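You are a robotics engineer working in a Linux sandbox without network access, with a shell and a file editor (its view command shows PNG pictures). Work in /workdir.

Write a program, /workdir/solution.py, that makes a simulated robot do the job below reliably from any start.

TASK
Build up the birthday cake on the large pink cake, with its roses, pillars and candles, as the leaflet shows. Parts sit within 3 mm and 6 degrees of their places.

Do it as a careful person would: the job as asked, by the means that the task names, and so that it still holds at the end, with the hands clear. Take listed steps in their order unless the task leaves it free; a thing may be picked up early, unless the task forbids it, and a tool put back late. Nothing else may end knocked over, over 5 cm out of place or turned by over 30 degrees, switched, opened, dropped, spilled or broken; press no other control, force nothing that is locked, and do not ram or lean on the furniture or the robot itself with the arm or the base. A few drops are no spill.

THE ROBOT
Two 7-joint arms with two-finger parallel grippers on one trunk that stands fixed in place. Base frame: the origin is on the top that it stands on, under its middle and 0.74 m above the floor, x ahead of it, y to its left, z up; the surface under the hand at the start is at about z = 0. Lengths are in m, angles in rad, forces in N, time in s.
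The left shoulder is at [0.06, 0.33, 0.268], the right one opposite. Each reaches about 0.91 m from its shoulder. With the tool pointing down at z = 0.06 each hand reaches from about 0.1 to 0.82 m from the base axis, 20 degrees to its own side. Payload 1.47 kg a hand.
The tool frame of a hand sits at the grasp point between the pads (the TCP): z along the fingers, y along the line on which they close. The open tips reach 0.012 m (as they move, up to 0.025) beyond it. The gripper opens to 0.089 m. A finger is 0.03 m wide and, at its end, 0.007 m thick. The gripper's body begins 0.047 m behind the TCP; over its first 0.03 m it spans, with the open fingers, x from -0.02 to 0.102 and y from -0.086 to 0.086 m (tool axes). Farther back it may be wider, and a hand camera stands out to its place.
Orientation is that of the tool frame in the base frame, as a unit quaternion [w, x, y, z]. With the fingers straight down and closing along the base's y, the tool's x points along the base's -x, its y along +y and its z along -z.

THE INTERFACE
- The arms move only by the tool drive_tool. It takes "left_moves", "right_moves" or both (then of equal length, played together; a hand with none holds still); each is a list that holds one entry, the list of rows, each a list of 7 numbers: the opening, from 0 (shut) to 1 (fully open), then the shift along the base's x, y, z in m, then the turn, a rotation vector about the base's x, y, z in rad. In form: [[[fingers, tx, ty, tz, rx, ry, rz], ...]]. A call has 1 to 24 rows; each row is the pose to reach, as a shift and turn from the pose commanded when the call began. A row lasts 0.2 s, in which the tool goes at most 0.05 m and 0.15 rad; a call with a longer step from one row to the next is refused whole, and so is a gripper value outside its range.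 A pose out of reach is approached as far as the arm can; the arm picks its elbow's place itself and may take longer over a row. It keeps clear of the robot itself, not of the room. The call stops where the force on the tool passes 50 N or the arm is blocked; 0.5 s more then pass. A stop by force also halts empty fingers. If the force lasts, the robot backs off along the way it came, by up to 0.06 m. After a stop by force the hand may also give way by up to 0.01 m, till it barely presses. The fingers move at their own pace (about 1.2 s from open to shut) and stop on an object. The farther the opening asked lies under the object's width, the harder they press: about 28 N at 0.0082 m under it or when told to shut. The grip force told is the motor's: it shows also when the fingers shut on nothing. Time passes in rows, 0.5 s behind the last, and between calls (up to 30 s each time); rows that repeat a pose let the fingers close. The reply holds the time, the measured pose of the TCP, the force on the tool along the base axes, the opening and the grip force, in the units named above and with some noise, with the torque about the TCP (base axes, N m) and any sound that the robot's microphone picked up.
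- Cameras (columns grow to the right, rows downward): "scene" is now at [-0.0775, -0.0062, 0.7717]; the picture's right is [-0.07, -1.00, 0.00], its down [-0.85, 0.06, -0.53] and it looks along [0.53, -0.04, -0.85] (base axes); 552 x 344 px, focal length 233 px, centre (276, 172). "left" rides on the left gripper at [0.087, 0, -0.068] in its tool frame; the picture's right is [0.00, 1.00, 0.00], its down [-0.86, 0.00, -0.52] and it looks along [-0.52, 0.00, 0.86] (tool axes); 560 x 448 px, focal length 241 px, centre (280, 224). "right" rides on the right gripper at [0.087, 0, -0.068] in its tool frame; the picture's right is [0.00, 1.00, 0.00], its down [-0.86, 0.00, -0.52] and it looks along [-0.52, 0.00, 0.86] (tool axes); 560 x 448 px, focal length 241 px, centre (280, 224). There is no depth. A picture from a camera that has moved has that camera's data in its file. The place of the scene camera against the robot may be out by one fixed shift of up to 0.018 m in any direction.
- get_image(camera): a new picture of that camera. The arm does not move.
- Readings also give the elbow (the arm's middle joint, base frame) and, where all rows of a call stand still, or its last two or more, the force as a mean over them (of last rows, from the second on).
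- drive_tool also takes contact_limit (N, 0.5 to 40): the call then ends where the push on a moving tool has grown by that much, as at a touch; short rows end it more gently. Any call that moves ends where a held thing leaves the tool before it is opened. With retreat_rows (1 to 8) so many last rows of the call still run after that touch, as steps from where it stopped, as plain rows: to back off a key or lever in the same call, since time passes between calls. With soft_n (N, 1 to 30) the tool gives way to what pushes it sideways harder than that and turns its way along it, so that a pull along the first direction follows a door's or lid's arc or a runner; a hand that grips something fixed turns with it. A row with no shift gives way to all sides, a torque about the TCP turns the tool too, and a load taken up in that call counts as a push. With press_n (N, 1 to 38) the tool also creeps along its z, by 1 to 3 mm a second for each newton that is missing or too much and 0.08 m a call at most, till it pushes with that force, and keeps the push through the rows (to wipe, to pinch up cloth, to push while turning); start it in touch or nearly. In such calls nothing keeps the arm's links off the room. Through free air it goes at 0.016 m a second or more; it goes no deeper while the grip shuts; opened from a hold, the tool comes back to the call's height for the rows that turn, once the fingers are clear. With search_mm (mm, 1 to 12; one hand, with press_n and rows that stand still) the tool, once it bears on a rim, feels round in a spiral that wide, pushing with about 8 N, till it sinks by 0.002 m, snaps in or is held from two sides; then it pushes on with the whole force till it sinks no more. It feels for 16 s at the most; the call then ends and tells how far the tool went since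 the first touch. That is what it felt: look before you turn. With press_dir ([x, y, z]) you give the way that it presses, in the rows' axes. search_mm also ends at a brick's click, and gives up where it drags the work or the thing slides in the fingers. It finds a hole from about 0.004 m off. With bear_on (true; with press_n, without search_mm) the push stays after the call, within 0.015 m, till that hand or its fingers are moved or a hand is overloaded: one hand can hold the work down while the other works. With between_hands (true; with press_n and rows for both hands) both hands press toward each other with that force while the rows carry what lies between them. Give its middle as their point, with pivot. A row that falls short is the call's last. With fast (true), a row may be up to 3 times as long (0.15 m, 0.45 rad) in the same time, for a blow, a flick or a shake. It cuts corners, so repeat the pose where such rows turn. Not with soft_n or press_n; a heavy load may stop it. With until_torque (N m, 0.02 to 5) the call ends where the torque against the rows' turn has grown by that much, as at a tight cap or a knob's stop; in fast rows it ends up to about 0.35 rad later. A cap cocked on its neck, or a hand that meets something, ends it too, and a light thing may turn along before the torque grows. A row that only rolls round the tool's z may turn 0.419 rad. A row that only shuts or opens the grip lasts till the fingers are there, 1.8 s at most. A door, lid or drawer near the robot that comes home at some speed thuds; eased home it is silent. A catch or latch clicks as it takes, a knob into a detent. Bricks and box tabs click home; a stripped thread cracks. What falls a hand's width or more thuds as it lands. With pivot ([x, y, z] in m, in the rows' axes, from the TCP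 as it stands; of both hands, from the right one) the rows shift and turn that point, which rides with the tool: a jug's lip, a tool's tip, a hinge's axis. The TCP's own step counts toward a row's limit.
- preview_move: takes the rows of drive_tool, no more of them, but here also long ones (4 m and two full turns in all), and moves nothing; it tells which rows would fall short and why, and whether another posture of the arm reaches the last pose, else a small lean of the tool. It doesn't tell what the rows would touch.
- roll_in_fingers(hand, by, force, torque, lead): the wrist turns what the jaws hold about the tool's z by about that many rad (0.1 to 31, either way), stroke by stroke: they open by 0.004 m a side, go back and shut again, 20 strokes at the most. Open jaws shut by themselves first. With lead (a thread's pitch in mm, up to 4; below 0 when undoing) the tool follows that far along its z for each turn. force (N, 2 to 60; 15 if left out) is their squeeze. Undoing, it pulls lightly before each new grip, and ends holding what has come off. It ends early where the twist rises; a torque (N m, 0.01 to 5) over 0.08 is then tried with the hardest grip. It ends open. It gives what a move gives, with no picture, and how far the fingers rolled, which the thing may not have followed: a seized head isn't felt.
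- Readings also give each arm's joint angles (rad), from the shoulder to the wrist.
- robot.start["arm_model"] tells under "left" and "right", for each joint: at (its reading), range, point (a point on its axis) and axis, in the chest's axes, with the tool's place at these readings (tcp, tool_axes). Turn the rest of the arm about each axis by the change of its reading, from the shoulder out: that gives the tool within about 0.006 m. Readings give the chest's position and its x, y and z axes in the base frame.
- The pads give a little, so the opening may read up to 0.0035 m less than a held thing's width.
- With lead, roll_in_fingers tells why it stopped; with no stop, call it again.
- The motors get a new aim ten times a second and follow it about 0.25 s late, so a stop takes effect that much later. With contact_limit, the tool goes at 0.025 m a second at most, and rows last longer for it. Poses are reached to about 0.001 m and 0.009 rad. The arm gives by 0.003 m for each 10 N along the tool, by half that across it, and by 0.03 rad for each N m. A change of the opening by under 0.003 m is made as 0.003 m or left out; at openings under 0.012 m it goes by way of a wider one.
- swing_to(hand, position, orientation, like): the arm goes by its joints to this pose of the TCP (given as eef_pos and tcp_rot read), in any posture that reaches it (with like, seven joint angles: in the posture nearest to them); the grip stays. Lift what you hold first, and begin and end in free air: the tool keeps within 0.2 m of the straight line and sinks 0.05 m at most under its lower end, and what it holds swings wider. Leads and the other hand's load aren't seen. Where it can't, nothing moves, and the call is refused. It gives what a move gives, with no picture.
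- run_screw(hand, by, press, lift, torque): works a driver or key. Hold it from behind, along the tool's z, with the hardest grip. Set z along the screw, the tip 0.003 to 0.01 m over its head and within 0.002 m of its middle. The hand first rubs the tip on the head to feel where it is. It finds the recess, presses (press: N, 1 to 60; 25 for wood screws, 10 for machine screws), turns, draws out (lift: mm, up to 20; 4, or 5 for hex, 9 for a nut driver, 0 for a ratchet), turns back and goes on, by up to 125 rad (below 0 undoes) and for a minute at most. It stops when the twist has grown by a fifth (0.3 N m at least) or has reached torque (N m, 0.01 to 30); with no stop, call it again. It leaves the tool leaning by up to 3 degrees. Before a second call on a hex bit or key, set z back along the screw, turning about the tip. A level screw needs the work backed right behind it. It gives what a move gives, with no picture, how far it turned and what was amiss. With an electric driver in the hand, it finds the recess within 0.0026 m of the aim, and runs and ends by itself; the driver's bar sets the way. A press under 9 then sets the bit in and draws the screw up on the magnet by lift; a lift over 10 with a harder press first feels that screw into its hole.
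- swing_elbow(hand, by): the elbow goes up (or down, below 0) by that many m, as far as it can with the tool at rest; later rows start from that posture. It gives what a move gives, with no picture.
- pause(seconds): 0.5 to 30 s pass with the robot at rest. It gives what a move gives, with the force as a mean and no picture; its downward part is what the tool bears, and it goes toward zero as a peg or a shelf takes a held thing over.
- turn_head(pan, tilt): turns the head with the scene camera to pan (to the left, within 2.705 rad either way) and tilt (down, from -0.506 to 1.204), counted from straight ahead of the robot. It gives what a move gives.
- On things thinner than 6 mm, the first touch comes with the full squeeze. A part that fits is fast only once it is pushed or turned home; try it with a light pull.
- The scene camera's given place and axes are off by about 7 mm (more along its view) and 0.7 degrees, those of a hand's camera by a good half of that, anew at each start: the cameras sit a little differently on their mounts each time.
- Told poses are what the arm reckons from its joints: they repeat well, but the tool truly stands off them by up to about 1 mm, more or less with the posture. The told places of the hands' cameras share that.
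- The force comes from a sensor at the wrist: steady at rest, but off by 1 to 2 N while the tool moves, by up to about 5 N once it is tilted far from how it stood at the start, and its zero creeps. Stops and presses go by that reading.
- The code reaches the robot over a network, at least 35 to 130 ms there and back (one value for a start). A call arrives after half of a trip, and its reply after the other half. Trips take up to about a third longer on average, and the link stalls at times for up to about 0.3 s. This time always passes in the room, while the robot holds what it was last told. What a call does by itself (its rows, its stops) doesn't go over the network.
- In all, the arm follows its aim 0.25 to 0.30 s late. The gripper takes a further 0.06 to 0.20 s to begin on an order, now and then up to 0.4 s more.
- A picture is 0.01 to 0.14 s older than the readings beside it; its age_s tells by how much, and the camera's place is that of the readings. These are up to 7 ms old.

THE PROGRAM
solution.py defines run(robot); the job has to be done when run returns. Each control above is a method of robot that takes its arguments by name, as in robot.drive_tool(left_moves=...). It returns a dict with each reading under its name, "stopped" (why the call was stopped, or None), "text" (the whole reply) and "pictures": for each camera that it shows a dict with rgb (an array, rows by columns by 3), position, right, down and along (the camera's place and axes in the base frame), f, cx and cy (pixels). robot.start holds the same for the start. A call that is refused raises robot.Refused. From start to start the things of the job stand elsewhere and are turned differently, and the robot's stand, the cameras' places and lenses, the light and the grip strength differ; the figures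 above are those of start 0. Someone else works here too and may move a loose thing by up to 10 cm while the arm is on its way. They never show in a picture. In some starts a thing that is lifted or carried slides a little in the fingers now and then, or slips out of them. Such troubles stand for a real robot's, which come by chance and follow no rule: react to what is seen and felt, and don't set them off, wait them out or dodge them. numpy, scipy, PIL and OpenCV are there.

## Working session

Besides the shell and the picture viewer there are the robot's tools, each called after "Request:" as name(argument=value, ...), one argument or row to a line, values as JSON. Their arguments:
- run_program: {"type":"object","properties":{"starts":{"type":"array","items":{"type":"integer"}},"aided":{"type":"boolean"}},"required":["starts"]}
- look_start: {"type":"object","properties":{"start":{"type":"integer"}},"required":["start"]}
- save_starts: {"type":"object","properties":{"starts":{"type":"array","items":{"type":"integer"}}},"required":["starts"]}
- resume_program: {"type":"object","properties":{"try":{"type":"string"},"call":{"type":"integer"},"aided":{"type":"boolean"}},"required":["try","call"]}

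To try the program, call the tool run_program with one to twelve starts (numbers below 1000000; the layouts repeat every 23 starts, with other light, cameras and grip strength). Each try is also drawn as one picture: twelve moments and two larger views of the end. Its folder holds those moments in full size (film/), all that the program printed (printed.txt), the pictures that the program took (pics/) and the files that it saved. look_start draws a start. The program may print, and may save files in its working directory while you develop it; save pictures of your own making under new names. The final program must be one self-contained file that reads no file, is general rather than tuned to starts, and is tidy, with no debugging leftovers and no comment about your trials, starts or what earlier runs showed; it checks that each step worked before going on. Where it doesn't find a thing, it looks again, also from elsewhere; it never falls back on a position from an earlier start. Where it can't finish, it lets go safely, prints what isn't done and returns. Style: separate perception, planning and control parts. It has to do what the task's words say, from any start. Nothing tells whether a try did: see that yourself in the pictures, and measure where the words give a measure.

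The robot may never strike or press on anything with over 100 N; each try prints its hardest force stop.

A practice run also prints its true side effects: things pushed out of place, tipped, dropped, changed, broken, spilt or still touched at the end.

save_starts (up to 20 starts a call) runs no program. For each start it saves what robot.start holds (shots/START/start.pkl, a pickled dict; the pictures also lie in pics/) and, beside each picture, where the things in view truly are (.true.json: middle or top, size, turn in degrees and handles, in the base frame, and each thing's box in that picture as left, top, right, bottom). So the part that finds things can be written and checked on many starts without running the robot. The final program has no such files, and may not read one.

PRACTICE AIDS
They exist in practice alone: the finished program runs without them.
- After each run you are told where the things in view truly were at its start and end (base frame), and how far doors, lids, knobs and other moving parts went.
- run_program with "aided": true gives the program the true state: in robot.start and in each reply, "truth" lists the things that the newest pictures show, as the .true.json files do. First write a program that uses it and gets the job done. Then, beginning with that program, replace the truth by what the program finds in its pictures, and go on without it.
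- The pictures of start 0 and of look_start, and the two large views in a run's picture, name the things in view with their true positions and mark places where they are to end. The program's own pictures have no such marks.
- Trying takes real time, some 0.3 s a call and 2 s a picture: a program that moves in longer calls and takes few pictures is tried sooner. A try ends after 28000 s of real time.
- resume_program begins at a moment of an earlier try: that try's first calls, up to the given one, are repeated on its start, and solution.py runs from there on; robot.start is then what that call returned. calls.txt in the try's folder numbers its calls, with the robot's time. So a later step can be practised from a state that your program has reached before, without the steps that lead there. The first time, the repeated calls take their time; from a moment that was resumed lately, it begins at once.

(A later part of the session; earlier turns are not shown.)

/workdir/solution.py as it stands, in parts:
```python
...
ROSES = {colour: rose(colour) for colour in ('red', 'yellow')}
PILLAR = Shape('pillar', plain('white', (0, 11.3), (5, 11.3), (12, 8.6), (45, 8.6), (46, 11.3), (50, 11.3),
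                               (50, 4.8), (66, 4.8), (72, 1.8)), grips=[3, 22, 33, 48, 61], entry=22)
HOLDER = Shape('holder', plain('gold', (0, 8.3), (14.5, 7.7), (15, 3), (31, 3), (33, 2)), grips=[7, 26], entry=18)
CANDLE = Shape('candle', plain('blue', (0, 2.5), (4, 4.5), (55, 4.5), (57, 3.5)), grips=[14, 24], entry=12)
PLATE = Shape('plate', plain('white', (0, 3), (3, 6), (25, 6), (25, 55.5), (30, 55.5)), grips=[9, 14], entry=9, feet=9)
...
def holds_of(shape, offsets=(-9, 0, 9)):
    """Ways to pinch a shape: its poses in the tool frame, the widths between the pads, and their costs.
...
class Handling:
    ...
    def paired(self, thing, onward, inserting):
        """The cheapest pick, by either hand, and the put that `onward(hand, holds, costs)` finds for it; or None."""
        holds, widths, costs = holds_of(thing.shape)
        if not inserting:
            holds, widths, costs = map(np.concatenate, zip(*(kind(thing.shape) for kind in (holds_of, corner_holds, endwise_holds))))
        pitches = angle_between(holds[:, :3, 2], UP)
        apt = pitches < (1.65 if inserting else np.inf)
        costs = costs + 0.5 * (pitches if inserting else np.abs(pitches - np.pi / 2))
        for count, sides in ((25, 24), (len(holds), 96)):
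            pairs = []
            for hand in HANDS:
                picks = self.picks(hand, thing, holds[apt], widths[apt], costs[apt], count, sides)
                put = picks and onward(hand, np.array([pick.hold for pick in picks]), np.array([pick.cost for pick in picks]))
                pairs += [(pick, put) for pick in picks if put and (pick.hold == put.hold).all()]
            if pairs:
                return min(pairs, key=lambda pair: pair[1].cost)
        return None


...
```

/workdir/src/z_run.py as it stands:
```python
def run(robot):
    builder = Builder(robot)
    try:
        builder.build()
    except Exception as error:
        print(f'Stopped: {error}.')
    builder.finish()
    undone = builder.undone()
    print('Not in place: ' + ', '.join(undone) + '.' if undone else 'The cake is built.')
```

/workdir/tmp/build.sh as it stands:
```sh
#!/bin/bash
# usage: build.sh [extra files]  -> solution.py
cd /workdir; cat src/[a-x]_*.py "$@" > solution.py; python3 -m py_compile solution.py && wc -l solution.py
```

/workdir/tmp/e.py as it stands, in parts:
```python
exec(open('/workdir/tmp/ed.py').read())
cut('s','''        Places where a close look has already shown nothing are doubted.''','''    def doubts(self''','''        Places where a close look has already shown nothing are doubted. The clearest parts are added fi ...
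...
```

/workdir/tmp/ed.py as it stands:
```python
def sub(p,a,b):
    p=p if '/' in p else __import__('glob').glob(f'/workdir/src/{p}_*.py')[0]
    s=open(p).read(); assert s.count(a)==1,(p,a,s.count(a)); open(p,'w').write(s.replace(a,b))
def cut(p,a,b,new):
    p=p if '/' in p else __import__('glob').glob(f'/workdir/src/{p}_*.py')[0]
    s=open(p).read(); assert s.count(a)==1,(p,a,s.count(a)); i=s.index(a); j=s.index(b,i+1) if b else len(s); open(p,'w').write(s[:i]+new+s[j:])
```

```bash
cd /workdir; python3 - <<'E'
exec(open('/workdir/tmp/ed.py').read())
sub('n','''        holds, widths, costs = holds_of(thing.shape)
        if not inserting:
            holds, widths, costs = map(np.concatenate, zip(*(kind(thing.shape) for kind in (holds_of, corner_holds, endwise_holds))))
''','''        kinds = [holds_of] if inserting else [holds_of, corner_holds, endwise_holds]
        holds, widths, costs = map(np.concatenate, zip(*(kind(thing.shape) for kind in kinds)))
''')
E
bash tmp/build.sh src/z_run.py; cp solution.py tmp/final_v4.py; cat > tmp/t110.py <<'E'
exec(open('/workdir/tmp/load.py').read())
for s in (PLATE,PILLAR,HOLDER,CANDLE,ROSES['red']): print(s.name,[len(k(s)[0]) for k in (holds_of,corner_holds,endwise_holds)])
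E
python3 tmp/t110.py; python3 tmp/t107.py 019_start14 656 holder "[.115]" "[.02]" 2
```

```text
2919 solution.py
plate [211, 102, 10]
pillar [661, 254, 10]
holder [402, 138, 10]
candle [633, 192, 10]
red rose [424, 150, 10]
0.115 43 
```

Request:
run_program(
  starts=[175,158,159,160,162,164,170,171,174,176,179,180],
  aided=false,
)

```text
start 175: the program ran to its end; ended at 1274 s after 868 calls; force stops 0; side effects: none; picture: runs/041_start175/film.png
truly, at the start (base frame, m): large pink cake middle [0.455, -0.001, 0.049], turned 49.0 degrees; spiked cake pillar middle [0.531, -0.358, 0.011], turned -155.0 degrees; spiked cake pillar middle [0.708, -0.265, 0.021], turned -161.0 degrees; spiked cake pillar middle [0.678, -0.075, 0.021], turned 83.0 degrees; spiked cake pillar middle [0.747, -0.346, 0.019], turned 29.0 degrees; red sugar rose middle [0.844, -0.208, 0.029], turned -79.0 degrees; yellow sugar rose middle [0.633, -0.045, 0.029], turned -34.0 degrees; red sugar rose middle [0.652, -0.414, 0.029], turned 13.0 degrees; yellow sugar rose middle [0.784, -0.245, 0.025], turned -33.0 degrees; red sugar rose middle [0.616, -0.302, 0.029], turned -62.0 degrees; yellow sugar rose middle [0.396, -0.173, 0.029], turned 168.0 degrees; separator plate middle [0.595, -0.167, 0.03], turned 135.0 degrees; small white cake middle [0.213, 0.13, 0.066], turned 135.0 degrees; gold candle holder middle [0.431, 0.214, 0.017], turned 179.0 degrees; blue twist candle middle [0.39, 0.201, 0.039], turned 135.0 degrees; gold candle holder middle [0.161, 0.041, 0.017], turned 59.0 degrees
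truly, at the end (base frame, m): large pink cake middle [0.455, -0.001, 0.049], turned 49.0 degrees; spiked cake pillar middle [0.415, -0.003, 0.101], turned -3.0 degrees; spiked cake pillar middle [0.452, 0.04, 0.101], turned 13.0 degrees; spiked cake pillar middle [0.495, 0.003, 0.101], turned 104.0 degrees; red sugar rose middle [0.382, 0.013, 0.086], turned 54.0 degrees; yellow sugar rose middle [0.407, -0.058, 0.086], turned 41.0 degrees; red sugar rose middle [0.504, 0.056, 0.086], turned 127.0 degrees; yellow sugar rose middle [0.53, -0.015, 0.086], turned 66.0 degrees; yellow sugar rose middle [0.431, 0.07, 0.086], turned -84.0 degrees; small white cake middle [0.456, -0.001, 0.17], turned 140.0 degrees; gold candle holder middle [0.453, 0.029, 0.196], turned 27.0 degrees; blue twist candle middle [0.486, 0.001, 0.228], turned 134.0 degrees; gold candle holder middle [0.486, 0.001, 0.196], turned -151.0 degrees; blue twist candle middle [0.427, -0.003, 0.229], turned 179.0 degrees; gold candle holder middle [0.459, -0.031, 0.196], turned -34.0 degrees; blue twist candle middle [0.453, 0.029, 0.229], turned 73.0 degrees
The cake is built.

start 158: the program ran to its end; ended at 62 s after 51 calls; force stops 0; side effects: none; picture: runs/041_start158/film.png
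truly, at the start (base frame, m): large pink cake middle [0.465, -0.038, 0.049], turned 134.0 degrees; spiked cake pillar middle [0.76, -0.235, 0.021], turned 40.0 degrees; spiked cake pillar middle [0.668, -0.333, 0.022], turned -46.0 degrees; spiked cake pillar middle [0.559, -0.349, 0.022], turned 44.0 degrees; spiked cake pillar middle [0.678, -0.484, 0.011], turned -65.0 degrees; red sugar rose middle [0.5, -0.226, 0.029], turned 69.0 degrees; yellow sugar rose middle [0.691, -0.394, 0.029], turned -126.0 degrees; red sugar rose middle [0.728, -0.113, 0.029], turned 152.0 degrees; yellow sugar rose middle [0.525, -0.312, 0.029], turned -146.0 degrees; red sugar rose middle [0.651, -0.25, 0.029], turned 116.0 degrees; yellow sugar rose middle [0.633, -0.088, 0.029], turned 149.0 degrees; separator plate middle [0.597, -0.175, 0.03], turned 134.0 degrees; small white cake middle [0.22, 0.128, 0.066], turned 134.0 degrees; gold candle holder middle [0.636, 0.012, 0.017], turned -49.0 degrees; blue twist candle middle [0.398, 0.196, 0.039], turned 134.0 degrees; gold candle holder middle [0.601, 0.051, 0.017], turned 121.0 degrees
truly, at the end (base frame, m): large pink cake middle [0.465, -0.038, 0.049], turned 134.0 degrees; spiked cake pillar middle [0.76, -0.235, 0.021], turned 40.0 degrees; spiked cake pillar middle [0.668, -0.333, 0.022], turned -46.0 degrees; spiked cake pillar middle [0.559, -0.349, 0.022], turned 44.0 degrees; spiked cake pillar middle [0.678, -0.484, 0.011], turned -65.0 degrees; red sugar rose middle [0.5, -0.226, 0.029], turned 69.0 degrees; yellow sugar rose middle [0.691, -0.394, 0.029], turned -126.0 degrees; red sugar rose middle [0.728, -0.113, 0.029], turned 152.0 degrees; yellow sugar rose middle [0.525, -0.312, 0.029], turned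 -146.0 degrees; red sugar rose middle [0.651, -0.25, 0.029], turned 116.0 degrees; yellow sugar rose middle [0.633, -0.088, 0.029], turned 149.0 degrees; separator plate middle [0.597, -0.175, 0.03], turned 134.0 degrees; small white cake middle [0.22, 0.128, 0.066], turned 134.0 degrees; gold candle holder middle [0.636, 0.012, 0.017], turned -49.0 degrees; blue twist candle middle [0.398, 0.196, 0.039], turned 134.0 degrees; gold candle holder middle [0.601, 0.051, 0.017], turned 121.0 degrees
Stopped: the board was not found.
Not in place: all parts.

start 159: the program ran to its end; ended at 1215 s after 857 calls; force stops 0; side effects: none; picture: runs/041_start159/film.png
truly, at the start (base frame, m): large pink cake middle [0.462, -0.034, 0.049], turned 136.0 degrees; spiked cake pillar middle [0.699, -0.271, 0.022], turned 3.0 degrees; spiked cake pillar middle [0.521, -0.309, 0.036], turned 147.0 degrees; spiked cake pillar middle [0.665, -0.331, 0.022], turned 40.0 degrees; spiked cake pillar middle [0.781, -0.369, 0.011], turned -91.0 degrees; red sugar rose middle [0.649, -0.052, 0.029], turned 34.0 degrees; yellow sugar rose middle [0.658, -0.1, 0.029], turned -132.0 degrees; red sugar rose middle [0.768, -0.114, 0.019], turned -105.0 degrees; yellow sugar rose middle [0.717, -0.079, 0.029], turned 97.0 degrees; red sugar rose middle [0.846, -0.195, 0.019], turned -31.0 degrees; yellow sugar rose middle [0.499, -0.223, 0.029], turned -170.0 degrees; separator plate middle [0.598, -0.167, 0.03], turned 136.0 degrees; small white cake middle [0.212, 0.125, 0.066], turned 136.0 degrees; gold candle holder middle [0.272, -0.054, 0.027], turned -173.0 degrees; blue twist candle middle [0.388, 0.198, 0.039], turned 136.0 degrees; gold candle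 holder middle [0.548, 0.084, 0.027], turned 82.0 degrees
truly, at the end (base frame, m): large pink cake middle [0.462, -0.034, 0.049], turned 136.0 degrees; spiked cake pillar middle [0.461, -0.074, 0.101], turned 158.0 degrees; spiked cake pillar middle [0.502, -0.034, 0.101], turned -142.0 degrees; spiked cake pillar middle [0.462, 0.006, 0.101], turned 131.0 degrees; red sugar rose middle [0.534, -0.014, 0.086], turned -88.0 degrees; yellow sugar rose middle [0.48, 0.038, 0.086], turned -156.0 degrees; red sugar rose middle [0.408, 0.018, 0.086], turned 7.0 degrees; yellow sugar rose middle [0.515, -0.086, 0.086], turned 76.0 degrees; red sugar rose middle [0.443, -0.107, 0.086], turned -4.0 degrees; yellow sugar rose middle [0.39, -0.054, 0.086], turned 2.0 degrees; small white cake middle [0.462, -0.034, 0.17], turned 136.0 degrees; gold candle holder middle [0.462, -0.004, 0.196], turned -70.0 degrees; blue twist candle middle [0.463, -0.004, 0.229], turned 78.0 degrees; gold candle holder middle [0.463, -0.064, 0.196], turned 155.0 degrees; blue twist candle middle [0.43, -0.034, 0.229], turned -112.0 degrees; gold candle holder middle [0.492, -0.034, 0.196], turned -46.0 degrees
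The cake is built.

start 160: the program ran to its end; ended at 982 s after 662 calls; force stops 0; side effects: none; picture: runs/041_start160/film.png
truly, at the start (base frame, m): large pink cake middle [0.489, -0.004, 0.049], turned -42.0 degrees; spiked cake pillar middle [0.852, -0.309, 0.011], turned 155.0 degrees; spiked cake pillar middle [0.635, -0.29, 0.021], turned 118.0 degrees; spiked cake pillar middle [0.677, -0.027, 0.036], turned 35.0 degrees; spiked cake pillar middle [0.552, -0.361, 0.013], turned 145.0 degrees; red sugar rose middle [0.716, -0.329, 0.029], turned -81.0 degrees; yellow sugar rose middle [0.699, -0.271, 0.029], turned 7.0 degrees; red sugar rose middle [0.832, -0.181, 0.019], turned 10.0 degrees; yellow sugar rose middle [0.728, -0.181, 0.024], turned -18.0 degrees; red sugar rose middle [0.641, -0.063, 0.029], turned 128.0 degrees; yellow sugar rose middle [0.482, -0.372, 0.011], turned 129.0 degrees; separator plate middle [0.598, -0.166, 0.03], turned 135.0 degrees; small white cake middle [0.216, 0.131, 0.066], turned 135.0 degrees; gold candle holder middle [0.265, -0.02, 0.027], turned 97.0 degrees; blue twist candle middle [0.392, 0.202, 0.039], turned 135.0 degrees; gold candle holder middle [0.279, -0.065, 0.017], turned -59.0 degrees
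truly, at the end (base frame, m): large pink cake middle [0.489, -0.004, 0.049], turned -42.0 degrees; spiked cake pillar middle [0.492, -0.045, 0.101], turned 15.0 degrees; spiked cake pillar middle [0.53, -0.003, 0.101], turned 131.0 degrees; spiked cake pillar middle [0.449, -0.007, 0.101], turned -60.0 degrees; red sugar rose middle [0.418, -0.027, 0.086], turned -174.0 degrees; yellow sugar rose middle [0.561, 0.02, 0.086], turned 55.0 degrees; red sugar rose middle [0.545, -0.054, 0.086], turned -15.0 degrees; yellow sugar rose middle [0.434, 0.046, 0.086], turned -63.0 degrees; red sugar rose middle [0.505, 0.07, 0.086], turned 4.0 degrees; yellow sugar rose middle [0.474, -0.077, 0.086], turned 96.0 degrees; separator plate middle [0.49, -0.004, 0.148], turned 49.0 degrees; small white cake middle [0.278, 0.103, 0.057], turned 118.0 degrees; gold candle holder middle [0.326, -0.017, 0.017], turned 95.0 degrees; blue twist candle middle [0.392, 0.202, 0.039], turned 135.0 degrees; gold candle holder middle [0.279, -0.065, 0.017], turned -59.0 degrees; blue twist candle middle [0.357, 0.237, 0.039], turned 135.0 degrees
Stopped: a small cake is missing.
Not in place: small cake, holder, holder, holder, holder, candle, candle, candle, candle.

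start 162: the program ran to its end; ended at 1300 s after 883 calls; force stops 0; side effects: none; picture: runs/041_start162/film.png
truly, at the start (base frame, m): large pink cake middle [0.463, -0.021, 0.049], turned 134.0 degrees; spiked cake pillar middle [0.545, -0.332, 0.036], turned 128.0 degrees; spiked cake pillar middle [0.637, -0.428, 0.036], turned -59.0 degrees; spiked cake pillar middle [0.773, -0.084, 0.011], turned -137.0 degrees; spiked cake pillar middle [0.651, -0.284, 0.021], turned 132.0 degrees; red sugar rose middle [0.848, -0.246, 0.019], turned -64.0 degrees; yellow sugar rose middle [0.695, -0.067, 0.029], turned -57.0 degrees; red sugar rose middle [0.711, -0.299, 0.029], turned 82.0 degrees; yellow sugar rose middle [0.75, -0.336, 0.019], turned -157.0 degrees; red sugar rose middle [0.496, -0.255, 0.029], turned -143.0 degrees; yellow sugar rose middle [0.416, -0.187, 0.029], turned 101.0 degrees; separator plate middle [0.595, -0.158, 0.03], turned 134.0 degrees; small white cake middle [0.219, 0.146, 0.066], turned 134.0 degrees; gold candle holder middle [0.298, 0.01, 0.027], turned 143.0 degrees; blue twist candle middle [0.397, 0.214, 0.039], turned 134.0 degrees; gold candle holder middle [0.315, 0.068, 0.027], turned 36.0 degrees
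truly, at the end (base frame, m): large pink cake middle [0.463, -0.021, 0.049], turned 134.0 degrees; spiked cake pillar middle [0.464, 0.019, 0.101], turned 15.0 degrees; spiked cake pillar middle [0.463, -0.061, 0.101], turned 25.0 degrees; spiked cake pillar middle [0.503, -0.022, 0.101], turned 142.0 degrees; red sugar rose middle [0.411, 0.033, 0.086], turned 29.0 degrees; yellow sugar rose middle [0.39, -0.039, 0.086], turned 81.0 degrees; yellow sugar rose middle [0.516, -0.075, 0.086], turned 176.0 degrees; red sugar rose middle [0.442, -0.093, 0.086], turned 104.0 degrees; yellow sugar rose middle [0.484, 0.051, 0.086], turned -163.0 degrees; small white cake middle [0.464, -0.021, 0.17], turned 134.0 degrees; gold candle holder middle [0.464, 0.009, 0.196], turned -115.0 degrees; blue twist candle middle [0.494, -0.021, 0.228], turned -160.0 degrees; gold candle holder middle [0.434, -0.02, 0.196], turned -30.0 degrees; blue twist candle middle [0.435, -0.02, 0.229], turned -83.0 degrees; gold candle holder middle [0.494, -0.022, 0.196], turned 162.0 degrees; blue twist candle middle [0.464, 0.009, 0.229], turned 48.0 degrees
The cake is built.

start 164: the program ran to its end; ended at 1525 s after 1001 calls; force stops 0; side effects: none; picture: runs/041_start164/film.png
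truly, at the start (base frame, m): large pink cake middle [0.463, -0.032, 0.049], turned 135.0 degrees; spiked cake pillar middle [0.429, -0.236, 0.014], turned -23.0 degrees; spiked cake pillar middle [0.404, -0.177, 0.019], turned 152.0 degrees; spiked cake pillar middle [0.569, -0.234, 0.021], turned 46.0 degrees; spiked cake pillar middle [0.578, -0.368, 0.036], turned -131.0 degrees; red sugar rose middle [0.679, -0.401, 0.029], turned -12.0 degrees; yellow sugar rose middle [0.82, -0.166, 0.019], turned -25.0 degrees; red sugar rose middle [0.761, -0.314, 0.029], turned -71.0 degrees; yellow sugar rose middle [0.632, -0.3, 0.029], turned 85.0 degrees; red sugar rose middle [0.648, -0.007, 0.029], turned 141.0 degrees; yellow sugar rose middle [0.689, -0.061, 0.029], turned -42.0 degrees; separator plate middle [0.598, -0.166, 0.03], turned 135.0 degrees; small white cake middle [0.216, 0.131, 0.066], turned 135.0 degrees; gold candle holder middle [0.487, 0.142, 0.027], turned 162.0 degrees; blue twist candle middle [0.392, 0.202, 0.039], turned 135.0 degrees; gold candle holder middle [0.18, 0.026, 0.017], turned 130.0 degrees
truly, at the end (base frame, m): large pink cake middle [0.463, -0.032, 0.049], turned 135.0 degrees; spiked cake pillar middle [0.463, 0.009, 0.101], turned -22.0 degrees; spiked cake pillar middle [0.504, -0.031, 0.101], turned 141.0 degrees; red sugar rose middle [0.41, 0.022, 0.086], turned -169.0 degrees; red sugar rose middle [0.444, -0.104, 0.086], turned 120.0 degrees; yellow sugar rose middle [0.391, -0.051, 0.086], turned 20.0 degrees; red sugar rose middle [0.536, -0.012, 0.086], turned 20.0 degrees; yellow sugar rose middle [0.482, 0.041, 0.086], turned -61.0 degrees; small white cake middle [0.464, -0.031, 0.17], turned 135.0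 degrees; gold candle holder middle [0.464, -0.06, 0.196], turned 53.0 degrees; blue twist candle middle [0.495, -0.03, 0.229], turned 145.0 degrees; gold candle holder middle [0.435, -0.031, 0.196], turned -2.0 degrees; blue twist candle middle [0.435, -0.031, 0.229], turned 175.0 degrees; gold candle holder middle [0.465, -0.001, 0.196], turned 145.0 degrees; blue twist candle middle [0.465, -0.001, 0.229], turned 68.0 degrees; gold candle holder middle [0.495, -0.03, 0.196], turned -54.0 degrees
The cake is built.

start 170: the program ran to its end; ended at 1348 s after 909 calls; force stops 0; side effects: none; picture: runs/041_start170/film.png
truly, at the start (base frame, m): large pink cake middle [0.463, -0.032, 0.049], turned 135.0 degrees; spiked cake pillar middle [0.64, -0.078, 0.022], turned 151.0 degrees; spiked cake pillar middle [0.567, -0.204, 0.022], turned -58.0 degrees; spiked cake pillar middle [0.711, -0.161, 0.021], turned -133.0 degrees; spiked cake pillar middle [0.751, -0.207, 0.021], turned 54.0 degrees; red sugar rose middle [0.856, -0.215, 0.029], turned 148.0 degrees; yellow sugar rose middle [0.568, 0.09, 0.019], turned -74.0 degrees; red sugar rose middle [0.627, -0.239, 0.029], turned 180.0 degrees; yellow sugar rose middle [0.764, -0.261, 0.031], turned 135.0 degrees; red sugar rose middle [0.815, -0.256, 0.029], turned -105.0 degrees; yellow sugar rose middle [0.394, -0.172, 0.029], turned -69.0 degrees; separator plate middle [0.727, -0.377, 0.025], turned -74.0 degrees; small white cake middle [0.216, 0.131, 0.066], turned 135.0 degrees; gold candle holder middle [0.315, 0.077, 0.027], turned 45.0 degrees; blue twist candle middle [0.392, 0.202, 0.039], turned 135.0 degrees; gold candle holder middle [0.301, 0.003, 0.027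], turned -74.0 degrees
truly, at the end (base frame, m): large pink cake middle [0.463, -0.032, 0.049], turned 135.0 degrees; spiked cake pillar middle [0.503, -0.032, 0.101], turned -82.0 degrees; spiked cake pillar middle [0.463, -0.072, 0.101], turned -140.0 degrees; spiked cake pillar middle [0.462, 0.008, 0.101], turned 18.0 degrees; spiked cake pillar middle [0.423, -0.032, 0.101], turned 109.0 degrees; red sugar rose middle [0.41, 0.021, 0.086], turned -124.0 degrees; yellow sugar rose middle [0.391, -0.051, 0.086], turned -76.0 degrees; red sugar rose middle [0.536, -0.012, 0.086], turned 163.0 degrees; red sugar rose middle [0.444, -0.104, 0.086], turned 54.0 degrees; yellow sugar rose middle [0.483, 0.041, 0.086], turned 0.0 degrees; small white cake middle [0.463, -0.033, 0.169], turned 136.0 degrees; gold candle holder middle [0.462, -0.003, 0.195], turned -83.0 degrees; blue twist candle middle [0.493, -0.033, 0.228], turned -22.0 degrees; gold candle holder middle [0.493, -0.033, 0.195], turned -66.0 degrees; blue twist candle middle [0.433, -0.034, 0.228], turned -172.0 degrees; gold candle holder middle [0.433, -0.034, 0.195], turned 21.0 degrees
The cake is built.

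start 171: the program ran to its end; ended at 1160 s after 771 calls; force stops 0; side effects: cake bottom broken; picture: runs/041_start171/film.png
truly, at the start (base frame, m): large pink cake middle [0.487, -0.033, 0.049], turned 133.0 degrees; spiked cake pillar middle [0.707, -0.434, 0.014], turned 13.0 degrees; spiked cake pillar middle [0.605, -0.253, 0.021], turned -75.0 degrees; spiked cake pillar middle [0.703, -0.063, 0.02], turned 145.0 degrees; spiked cake pillar middle [0.408, -0.178, 0.036], turned -79.0 degrees; red sugar rose middle [0.689, -0.115, 0.029], turned -122.0 degrees; yellow sugar rose middle [0.518, -0.202, 0.029], turned 52.0 degrees; red sugar rose middle [0.737, -0.183, 0.024], turned 25.0 degrees; yellow sugar rose middle [0.671, -0.35, 0.029], turned -41.0 degrees; red sugar rose middle [0.734, -0.354, 0.029], turned -46.0 degrees; yellow sugar rose middle [0.739, -0.324, 0.029], turned 4.0 degrees; separator plate middle [0.617, -0.173, 0.03], turned 133.0 degrees; small white cake middle [0.246, 0.139, 0.066], turned 133.0 degrees; gold candle holder middle [0.26, -0.119, 0.008], turned 134.0 degrees; blue twist candle middle [0.426, 0.202, 0.039], turned 133.0 degrees; gold candle holder middle [0.442, 0.181, 0.027], turned 38.0 degrees
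truly, at the end (base frame, m): large pink cake middle [0.487, -0.029, 0.037], turned 133.0 degrees; spiked cake pillar middle [0.485, -0.063, 0.084], turned -2.0 degrees; spiked cake pillar middle [0.526, -0.03, 0.084], turned 28.0 degrees; spiked cake pillar middle [0.488, 0.017, 0.084], turned -2.0 degrees; spiked cake pillar middle [0.204, -0.053, 0.011], turned 17.0 degrees; red sugar rose middle [0.465, -0.099, 0.067], turned -151.0 degrees; yellow sugar rose middle [0.537, -0.083, 0.067], turned 99.0 degrees; red sugar rose middle [0.435, 0.027, 0.067], turned 148.0 degrees; yellow sugar rose middle [0.414, -0.045, 0.067], turned 58.0 degrees; red sugar rose middle [0.559, -0.012, 0.067], turned -95.0 degrees; yellow sugar rose middle [0.508, 0.043, 0.067], turned 58.0 degrees; separator plate middle [0.617, -0.173, 0.03], turned 133.0 degrees; small white cake middle [0.246, 0.139, 0.066], turned 133.0 degrees; gold candle holder middle [0.26, -0.119, 0.008], turned 134.0 degrees; blue twist candle middle [0.426, 0.203, 0.039], turned 133.0 degrees; gold candle holder middle [0.442, 0.181, 0.027], turned 38.0 degrees
Stopped: a large cake is missing.
Not in place: pillar, pillar, plate, small cake, holder, holder, holder, holder, candle, candle, candle, candle.

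start 174: the program ran to its end; ended at 1323 s after 944 calls; force stops 0; side effects: none; picture: runs/041_start174/film.png
truly, at the start (base frame, m): large pink cake middle [0.428, -0.055, 0.049], turned 132.0 degrees; spiked cake pillar middle [0.579, -0.449, 0.019], turned -86.0 degrees; spiked cake pillar middle [0.643, -0.336, 0.022], turned -144.0 degrees; spiked cake pillar middle [0.586, -0.015, 0.019], turned -60.0 degrees; spiked cake pillar middle [0.599, -0.289, 0.022], turned 143.0 degrees; red sugar rose middle [0.664, -0.121, 0.029], turned 116.0 degrees; yellow sugar rose middle [0.672, -0.368, 0.029], turned 41.0 degrees; red sugar rose middle [0.772, -0.293, 0.029], turned 100.0 degrees; yellow sugar rose middle [0.447, -0.411, 0.014], turned -26.0 degrees; red sugar rose middle [0.641, -0.426, 0.029], turned 138.0 degrees; yellow sugar rose middle [0.802, -0.239, 0.016], turned 138.0 degrees; separator plate middle [0.556, -0.195, 0.03], turned 132.0 degrees; small white cake middle [0.188, 0.119, 0.066], turned 132.0 degrees; gold candle holder middle [0.581, -0.103, 0.027], turned 37.0 degrees; blue twist candle middle [0.368, 0.181, 0.039], turned 132.0 degrees; gold candle holder middle [0.327, 0.074, 0.027], turned 116.0 degrees
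truly, at the end (base frame, m): large pink cake middle [0.427, -0.055, 0.049], turned 132.0 degrees; spiked cake pillar middle [0.387, -0.053, 0.101], turned 87.0 degrees; spiked cake pillar middle [0.429, -0.015, 0.101], turned -26.0 degrees; spiked cake pillar middle [0.467, -0.057, 0.101], turned 125.0 degrees; red sugar rose middle [0.501, -0.039, 0.086], turned 86.0 degrees; yellow sugar rose middle [0.354, -0.071, 0.086], turned -121.0 degrees; red sugar rose middle [0.405, -0.126, 0.086], turned -102.0 degrees; yellow sugar rose middle [0.478, -0.11, 0.086], turned 57.0 degrees; red sugar rose middle [0.377, 0.001, 0.086], turned -155.0 degrees; yellow sugar rose middle [0.45, 0.016, 0.086], turned 58.0 degrees; small white cake middle [0.427, -0.055, 0.17], turned 133.0 degrees; gold candle holder middle [0.428, -0.026, 0.196], turned 88.0 degrees; blue twist candle middle [0.426, -0.086, 0.229], turned -118.0 degrees; gold candle holder middle [0.458, -0.056, 0.196], turned -89.0 degrees; blue twist candle middle [0.459, -0.056, 0.229], turned 32.0 degrees; gold candle holder middle [0.426, -0.086, 0.196], turned 110.0 degrees
The cake is built.

start 176: the program ran to its end; ended at 1327 s after 892 calls; force stops 0; side effects: none; picture: runs/041_start176/film.png
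truly, at the start (base frame, m): large pink cake middle [0.463, -0.032, 0.049], turned 135.0 degrees; spiked cake pillar middle [0.469, -0.232, 0.021], turned 173.0 degrees; spiked cake pillar middle [0.714, -0.383, 0.036], turned -41.0 degrees; spiked cake pillar middle [0.385, -0.179, 0.036], turned -140.0 degrees; spiked cake pillar middle [0.508, -0.343, 0.011], turned 27.0 degrees; red sugar rose middle [0.683, -0.418, 0.019], turned 98.0 degrees; yellow sugar rose middle [0.76, -0.321, 0.029], turned -44.0 degrees; red sugar rose middle [0.825, -0.184, 0.029], turned -47.0 degrees; yellow sugar rose middle [0.663, -0.326, 0.029], turned -86.0 degrees; red sugar rose middle [0.675, -0.121, 0.029], turned 8.0 degrees; yellow sugar rose middle [0.668, -0.066, 0.029], turned -73.0 degrees; separator plate middle [0.598, -0.166, 0.03], turned 135.0 degrees; small white cake middle [0.216, 0.131, 0.066], turned 135.0 degrees; gold candle holder middle [0.414, 0.225, 0.027], turned 93.0 degrees; blue twist candle middle [0.392, 0.202, 0.039], turned 135.0 degrees; gold candle holder middle [0.588, 0.07, 0.017], turned -99.0 degrees
truly, at the end (base frame, m): large pink cake middle [0.463, -0.032, 0.049], turned 135.0 degrees; spiked cake pillar middle [0.503, -0.031, 0.101], turned -31.0 degrees; spiked cake pillar middle [0.463, 0.009, 0.101], turned 160.0 degrees; spiked cake pillar middle [0.423, -0.031, 0.101], turned -163.0 degrees; spiked cake pillar middle [0.463, -0.071, 0.101], turned -47.0 degrees; red sugar rose middle [0.535, -0.012, 0.086], turned 162.0 degrees; yellow sugar rose middle [0.517, -0.085, 0.086], turned 17.0 degrees; red sugar rose middle [0.41, 0.022, 0.086], turned 31.0 degrees; yellow sugar rose middle [0.391, -0.051, 0.086], turned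 -107.0 degrees; red sugar rose middle [0.444, -0.104, 0.086], turned -19.0 degrees; yellow sugar rose middle [0.482, 0.041, 0.086], turned -87.0 degrees; small white cake middle [0.463, -0.03, 0.17], turned 136.0 degrees; gold candle holder middle [0.433, -0.031, 0.196], turned 84.0 degrees; blue twist candle middle [0.495, -0.03, 0.229], turned 144.0 degrees; gold candle holder middle [0.463, 0.0, 0.196], turned 111.0 degrees; blue twist candle middle [0.432, -0.03, 0.229], turned -112.0 degrees
The cake is built.

start 179: the program ran to its end; ended at 1583 s after 1057 calls; force stops 0; side effects: none; picture: runs/041_start179/film.png
truly, at the start (base frame, m): large pink cake middle [0.5, 0.041, 0.049], turned 43.0 degrees; spiked cake pillar middle [0.707, -0.363, 0.021], turned -169.0 degrees; spiked cake pillar middle [0.575, -0.339, 0.021], turned -120.0 degrees; spiked cake pillar middle [0.729, -0.079, 0.019], turned 90.0 degrees; spiked cake pillar middle [0.691, -0.021, 0.014], turned -41.0 degrees; red sugar rose middle [0.744, -0.322, 0.029], turned -92.0 degrees; yellow sugar rose middle [0.643, -0.059, 0.029], turned -146.0 degrees; red sugar rose middle [0.689, -0.119, 0.029], turned 105.0 degrees; yellow sugar rose middle [0.632, -0.438, 0.01], turned 136.0 degrees; red sugar rose middle [0.458, -0.235, 0.029], turned 170.0 degrees; yellow sugar rose middle [0.852, -0.227, 0.029], turned 133.0 degrees; separator plate middle [0.598, -0.166, 0.03], turned 135.0 degrees; small white cake middle [0.216, 0.131, 0.066], turned 135.0 degrees; gold candle holder middle [0.391, 0.313, 0.017], turned 57.0 degrees; blue twist candle middle [0.392, 0.202, 0.039], turned 135.0 degrees; gold candle holder middle [0.244, -0.015, 0.027],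 turned 42.0 degrees
truly, at the end (base frame, m): large pink cake middle [0.5, 0.041, 0.048], turned 43.0 degrees; spiked cake pillar middle [0.459, 0.042, 0.101], turned 122.0 degrees; spiked cake pillar middle [0.54, 0.039, 0.101], turned 141.0 degrees; spiked cake pillar middle [0.501, 0.081, 0.101], turned 155.0 degrees; red sugar rose middle [0.428, 0.063, 0.085], turned 17.0 degrees; yellow sugar rose middle [0.445, -0.01, 0.085], turned 66.0 degrees; red sugar rose middle [0.555, 0.091, 0.085], turned -128.0 degrees; yellow sugar rose middle [0.571, 0.018, 0.085], turned 27.0 degrees; yellow sugar rose middle [0.483, 0.113, 0.085], turned -96.0 degrees; small white cake middle [0.498, 0.04, 0.169], turned 133.0 degrees; gold candle holder middle [0.528, 0.039, 0.195], turned -17.0 degrees; blue twist candle middle [0.499, 0.07, 0.228], turned 124.0 degrees; gold candle holder middle [0.497, 0.011, 0.195], turned 93.0 degrees; blue twist candle middle [0.47, 0.042, 0.228], turned 171.0 degrees; blue twist candle middle [0.498, 0.011, 0.228], turned 44.0 degrees; gold candle holder middle [0.499, 0.07, 0.195], turned -132.0 degrees
The cake is built.

start 180: the program ran to its end; ended at 1713 s after 1098 calls; force stops 0; side effects: none; picture: runs/041_start180/film.png
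truly, at the start (base frame, m): large pink cake middle [0.497, 0.161, 0.049], turned 88.0 degrees; spiked cake pillar middle [0.469, -0.227, 0.022], turned 110.0 degrees; spiked cake pillar middle [0.408, -0.285, 0.011], turned 104.0 degrees; spiked cake pillar middle [0.43, -0.153, 0.021], turned -63.0 degrees; spiked cake pillar middle [0.493, -0.157, 0.021], turned -170.0 degrees; red sugar rose middle [0.286, -0.171, 0.011], turned 93.0 degrees; yellow sugar rose middle [0.513, -0.207, 0.028], turned -137.0 degrees; red sugar rose middle [0.656, 0.156, 0.019], turned -120.0 degrees; yellow sugar rose middle [0.613, -0.073, 0.029], turned 174.0 degrees; red sugar rose middle [0.403, 0.002, 0.029], turned 113.0 degrees; yellow sugar rose middle [0.622, -0.181, 0.029], turned -63.0 degrees; separator plate middle [0.491, -0.029, 0.03], turned 88.0 degrees; small white cake middle [0.448, 0.452, 0.066], turned 88.0 degrees; gold candle holder middle [0.459, 0.339, 0.027], turned -143.0 degrees; blue twist candle middle [0.62, 0.371, 0.039], turned 88.0 degrees; gold candle holder middle [0.664, 0.423, 0.017], turned 51.0 degrees
truly, at the end (base frame, m): large pink cake middle [0.498, 0.161, 0.049], turned 88.0 degrees; yellow sugar rose middle [0.434, 0.201, 0.086], turned 164.0 degrees; red sugar rose middle [0.431, 0.126, 0.086], turned 138.0 degrees; yellow sugar rose middle [0.494, 0.086, 0.086], turned 4.0 degrees; small white cake middle [0.496, 0.162, 0.17], turned 82.0 degrees; blue twist candle middle [0.62, 0.371, 0.039], turned 88.0 degrees; gold candle holder middle [0.664, 0.423, 0.017], turned 51.0 degrees; blue twist candle middle [0.622, 0.421, 0.039], turned 88.0 degrees; gold candle holder middle [0.591, 0.411, 0.027], turned 26.0 degrees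; cake leaflet middle [0.172, -0.032, 0.133], turned 88.0 degrees; slate grey cake board middle [0.497, 0.161, 0.023], turned 88.0 degrees
Stopped: the small cake did not get onto the spike.
Not in place: small cake, holder, holder, holder, holder, candle, candle, candle, candle.
```

```bash
cd /workdir; ls runs | tail -15; wc -l src/*.py; cat runs/041_start158/printed.txt; ls runs/041_start158/pics; cat runs/041_start171/printed.txt; cat runs/041_start180/printed.txt; cat runs/041_start160/printed.txt
```

```text
038_start152
039_start152
040_start152
041_start158
041_start159
041_start160
041_start162
041_start164
041_start170
041_start171
041_start174
041_start175
041_start176
041_start179
041_start180
   205 src/a_geometry.py
   135 src/b_robot.py
   262 src/c_world.py
   139 src/d_view.py
    72 src/e_scene.py
   108 src/f_cakes.py
   188 src/g_parts.py
   153 src/h_marks.py
   201 src/m_plan.py
   287 src/n_grasp.py
    92 src/o_cradle.py
   212 src/r_motion.py
   334 src/s_scout.py
   160 src/t_bear.py
   362 src/u_job.py
     9 src/z_run.py
  2919 total
Stopped: the board was not found.
Not in place: all parts.
000_left.json
000_left.png
000_right.json
000_right.png
000_scene.json
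000_scene.png
006_scene.json
006_scene.png
012_scene.json
012_scene.png
018_scene.json
018_scene.png
026_scene.json
026_scene.png
032_scene.json
032_scene.png
038_scene.json
038_scene.png
046_scene.json
046_scene.png
052_scene.json
052_scene.png
058_scene.json
058_scene.png
Stopped: a large cake is missing.
Not in place: pillar, pillar, plate, small cake, holder, holder, holder, holder, candle, candle, candle, candle.
Stopped: the small cake did not get onto the spike.
Not in place: small cake, holder, holder, holder, holder, candle, candle, candle, candle.
Stopped: a small cake is missing.
Not in place: small cake, holder, holder, holder, holder, candle, candle, candle, candle.
```

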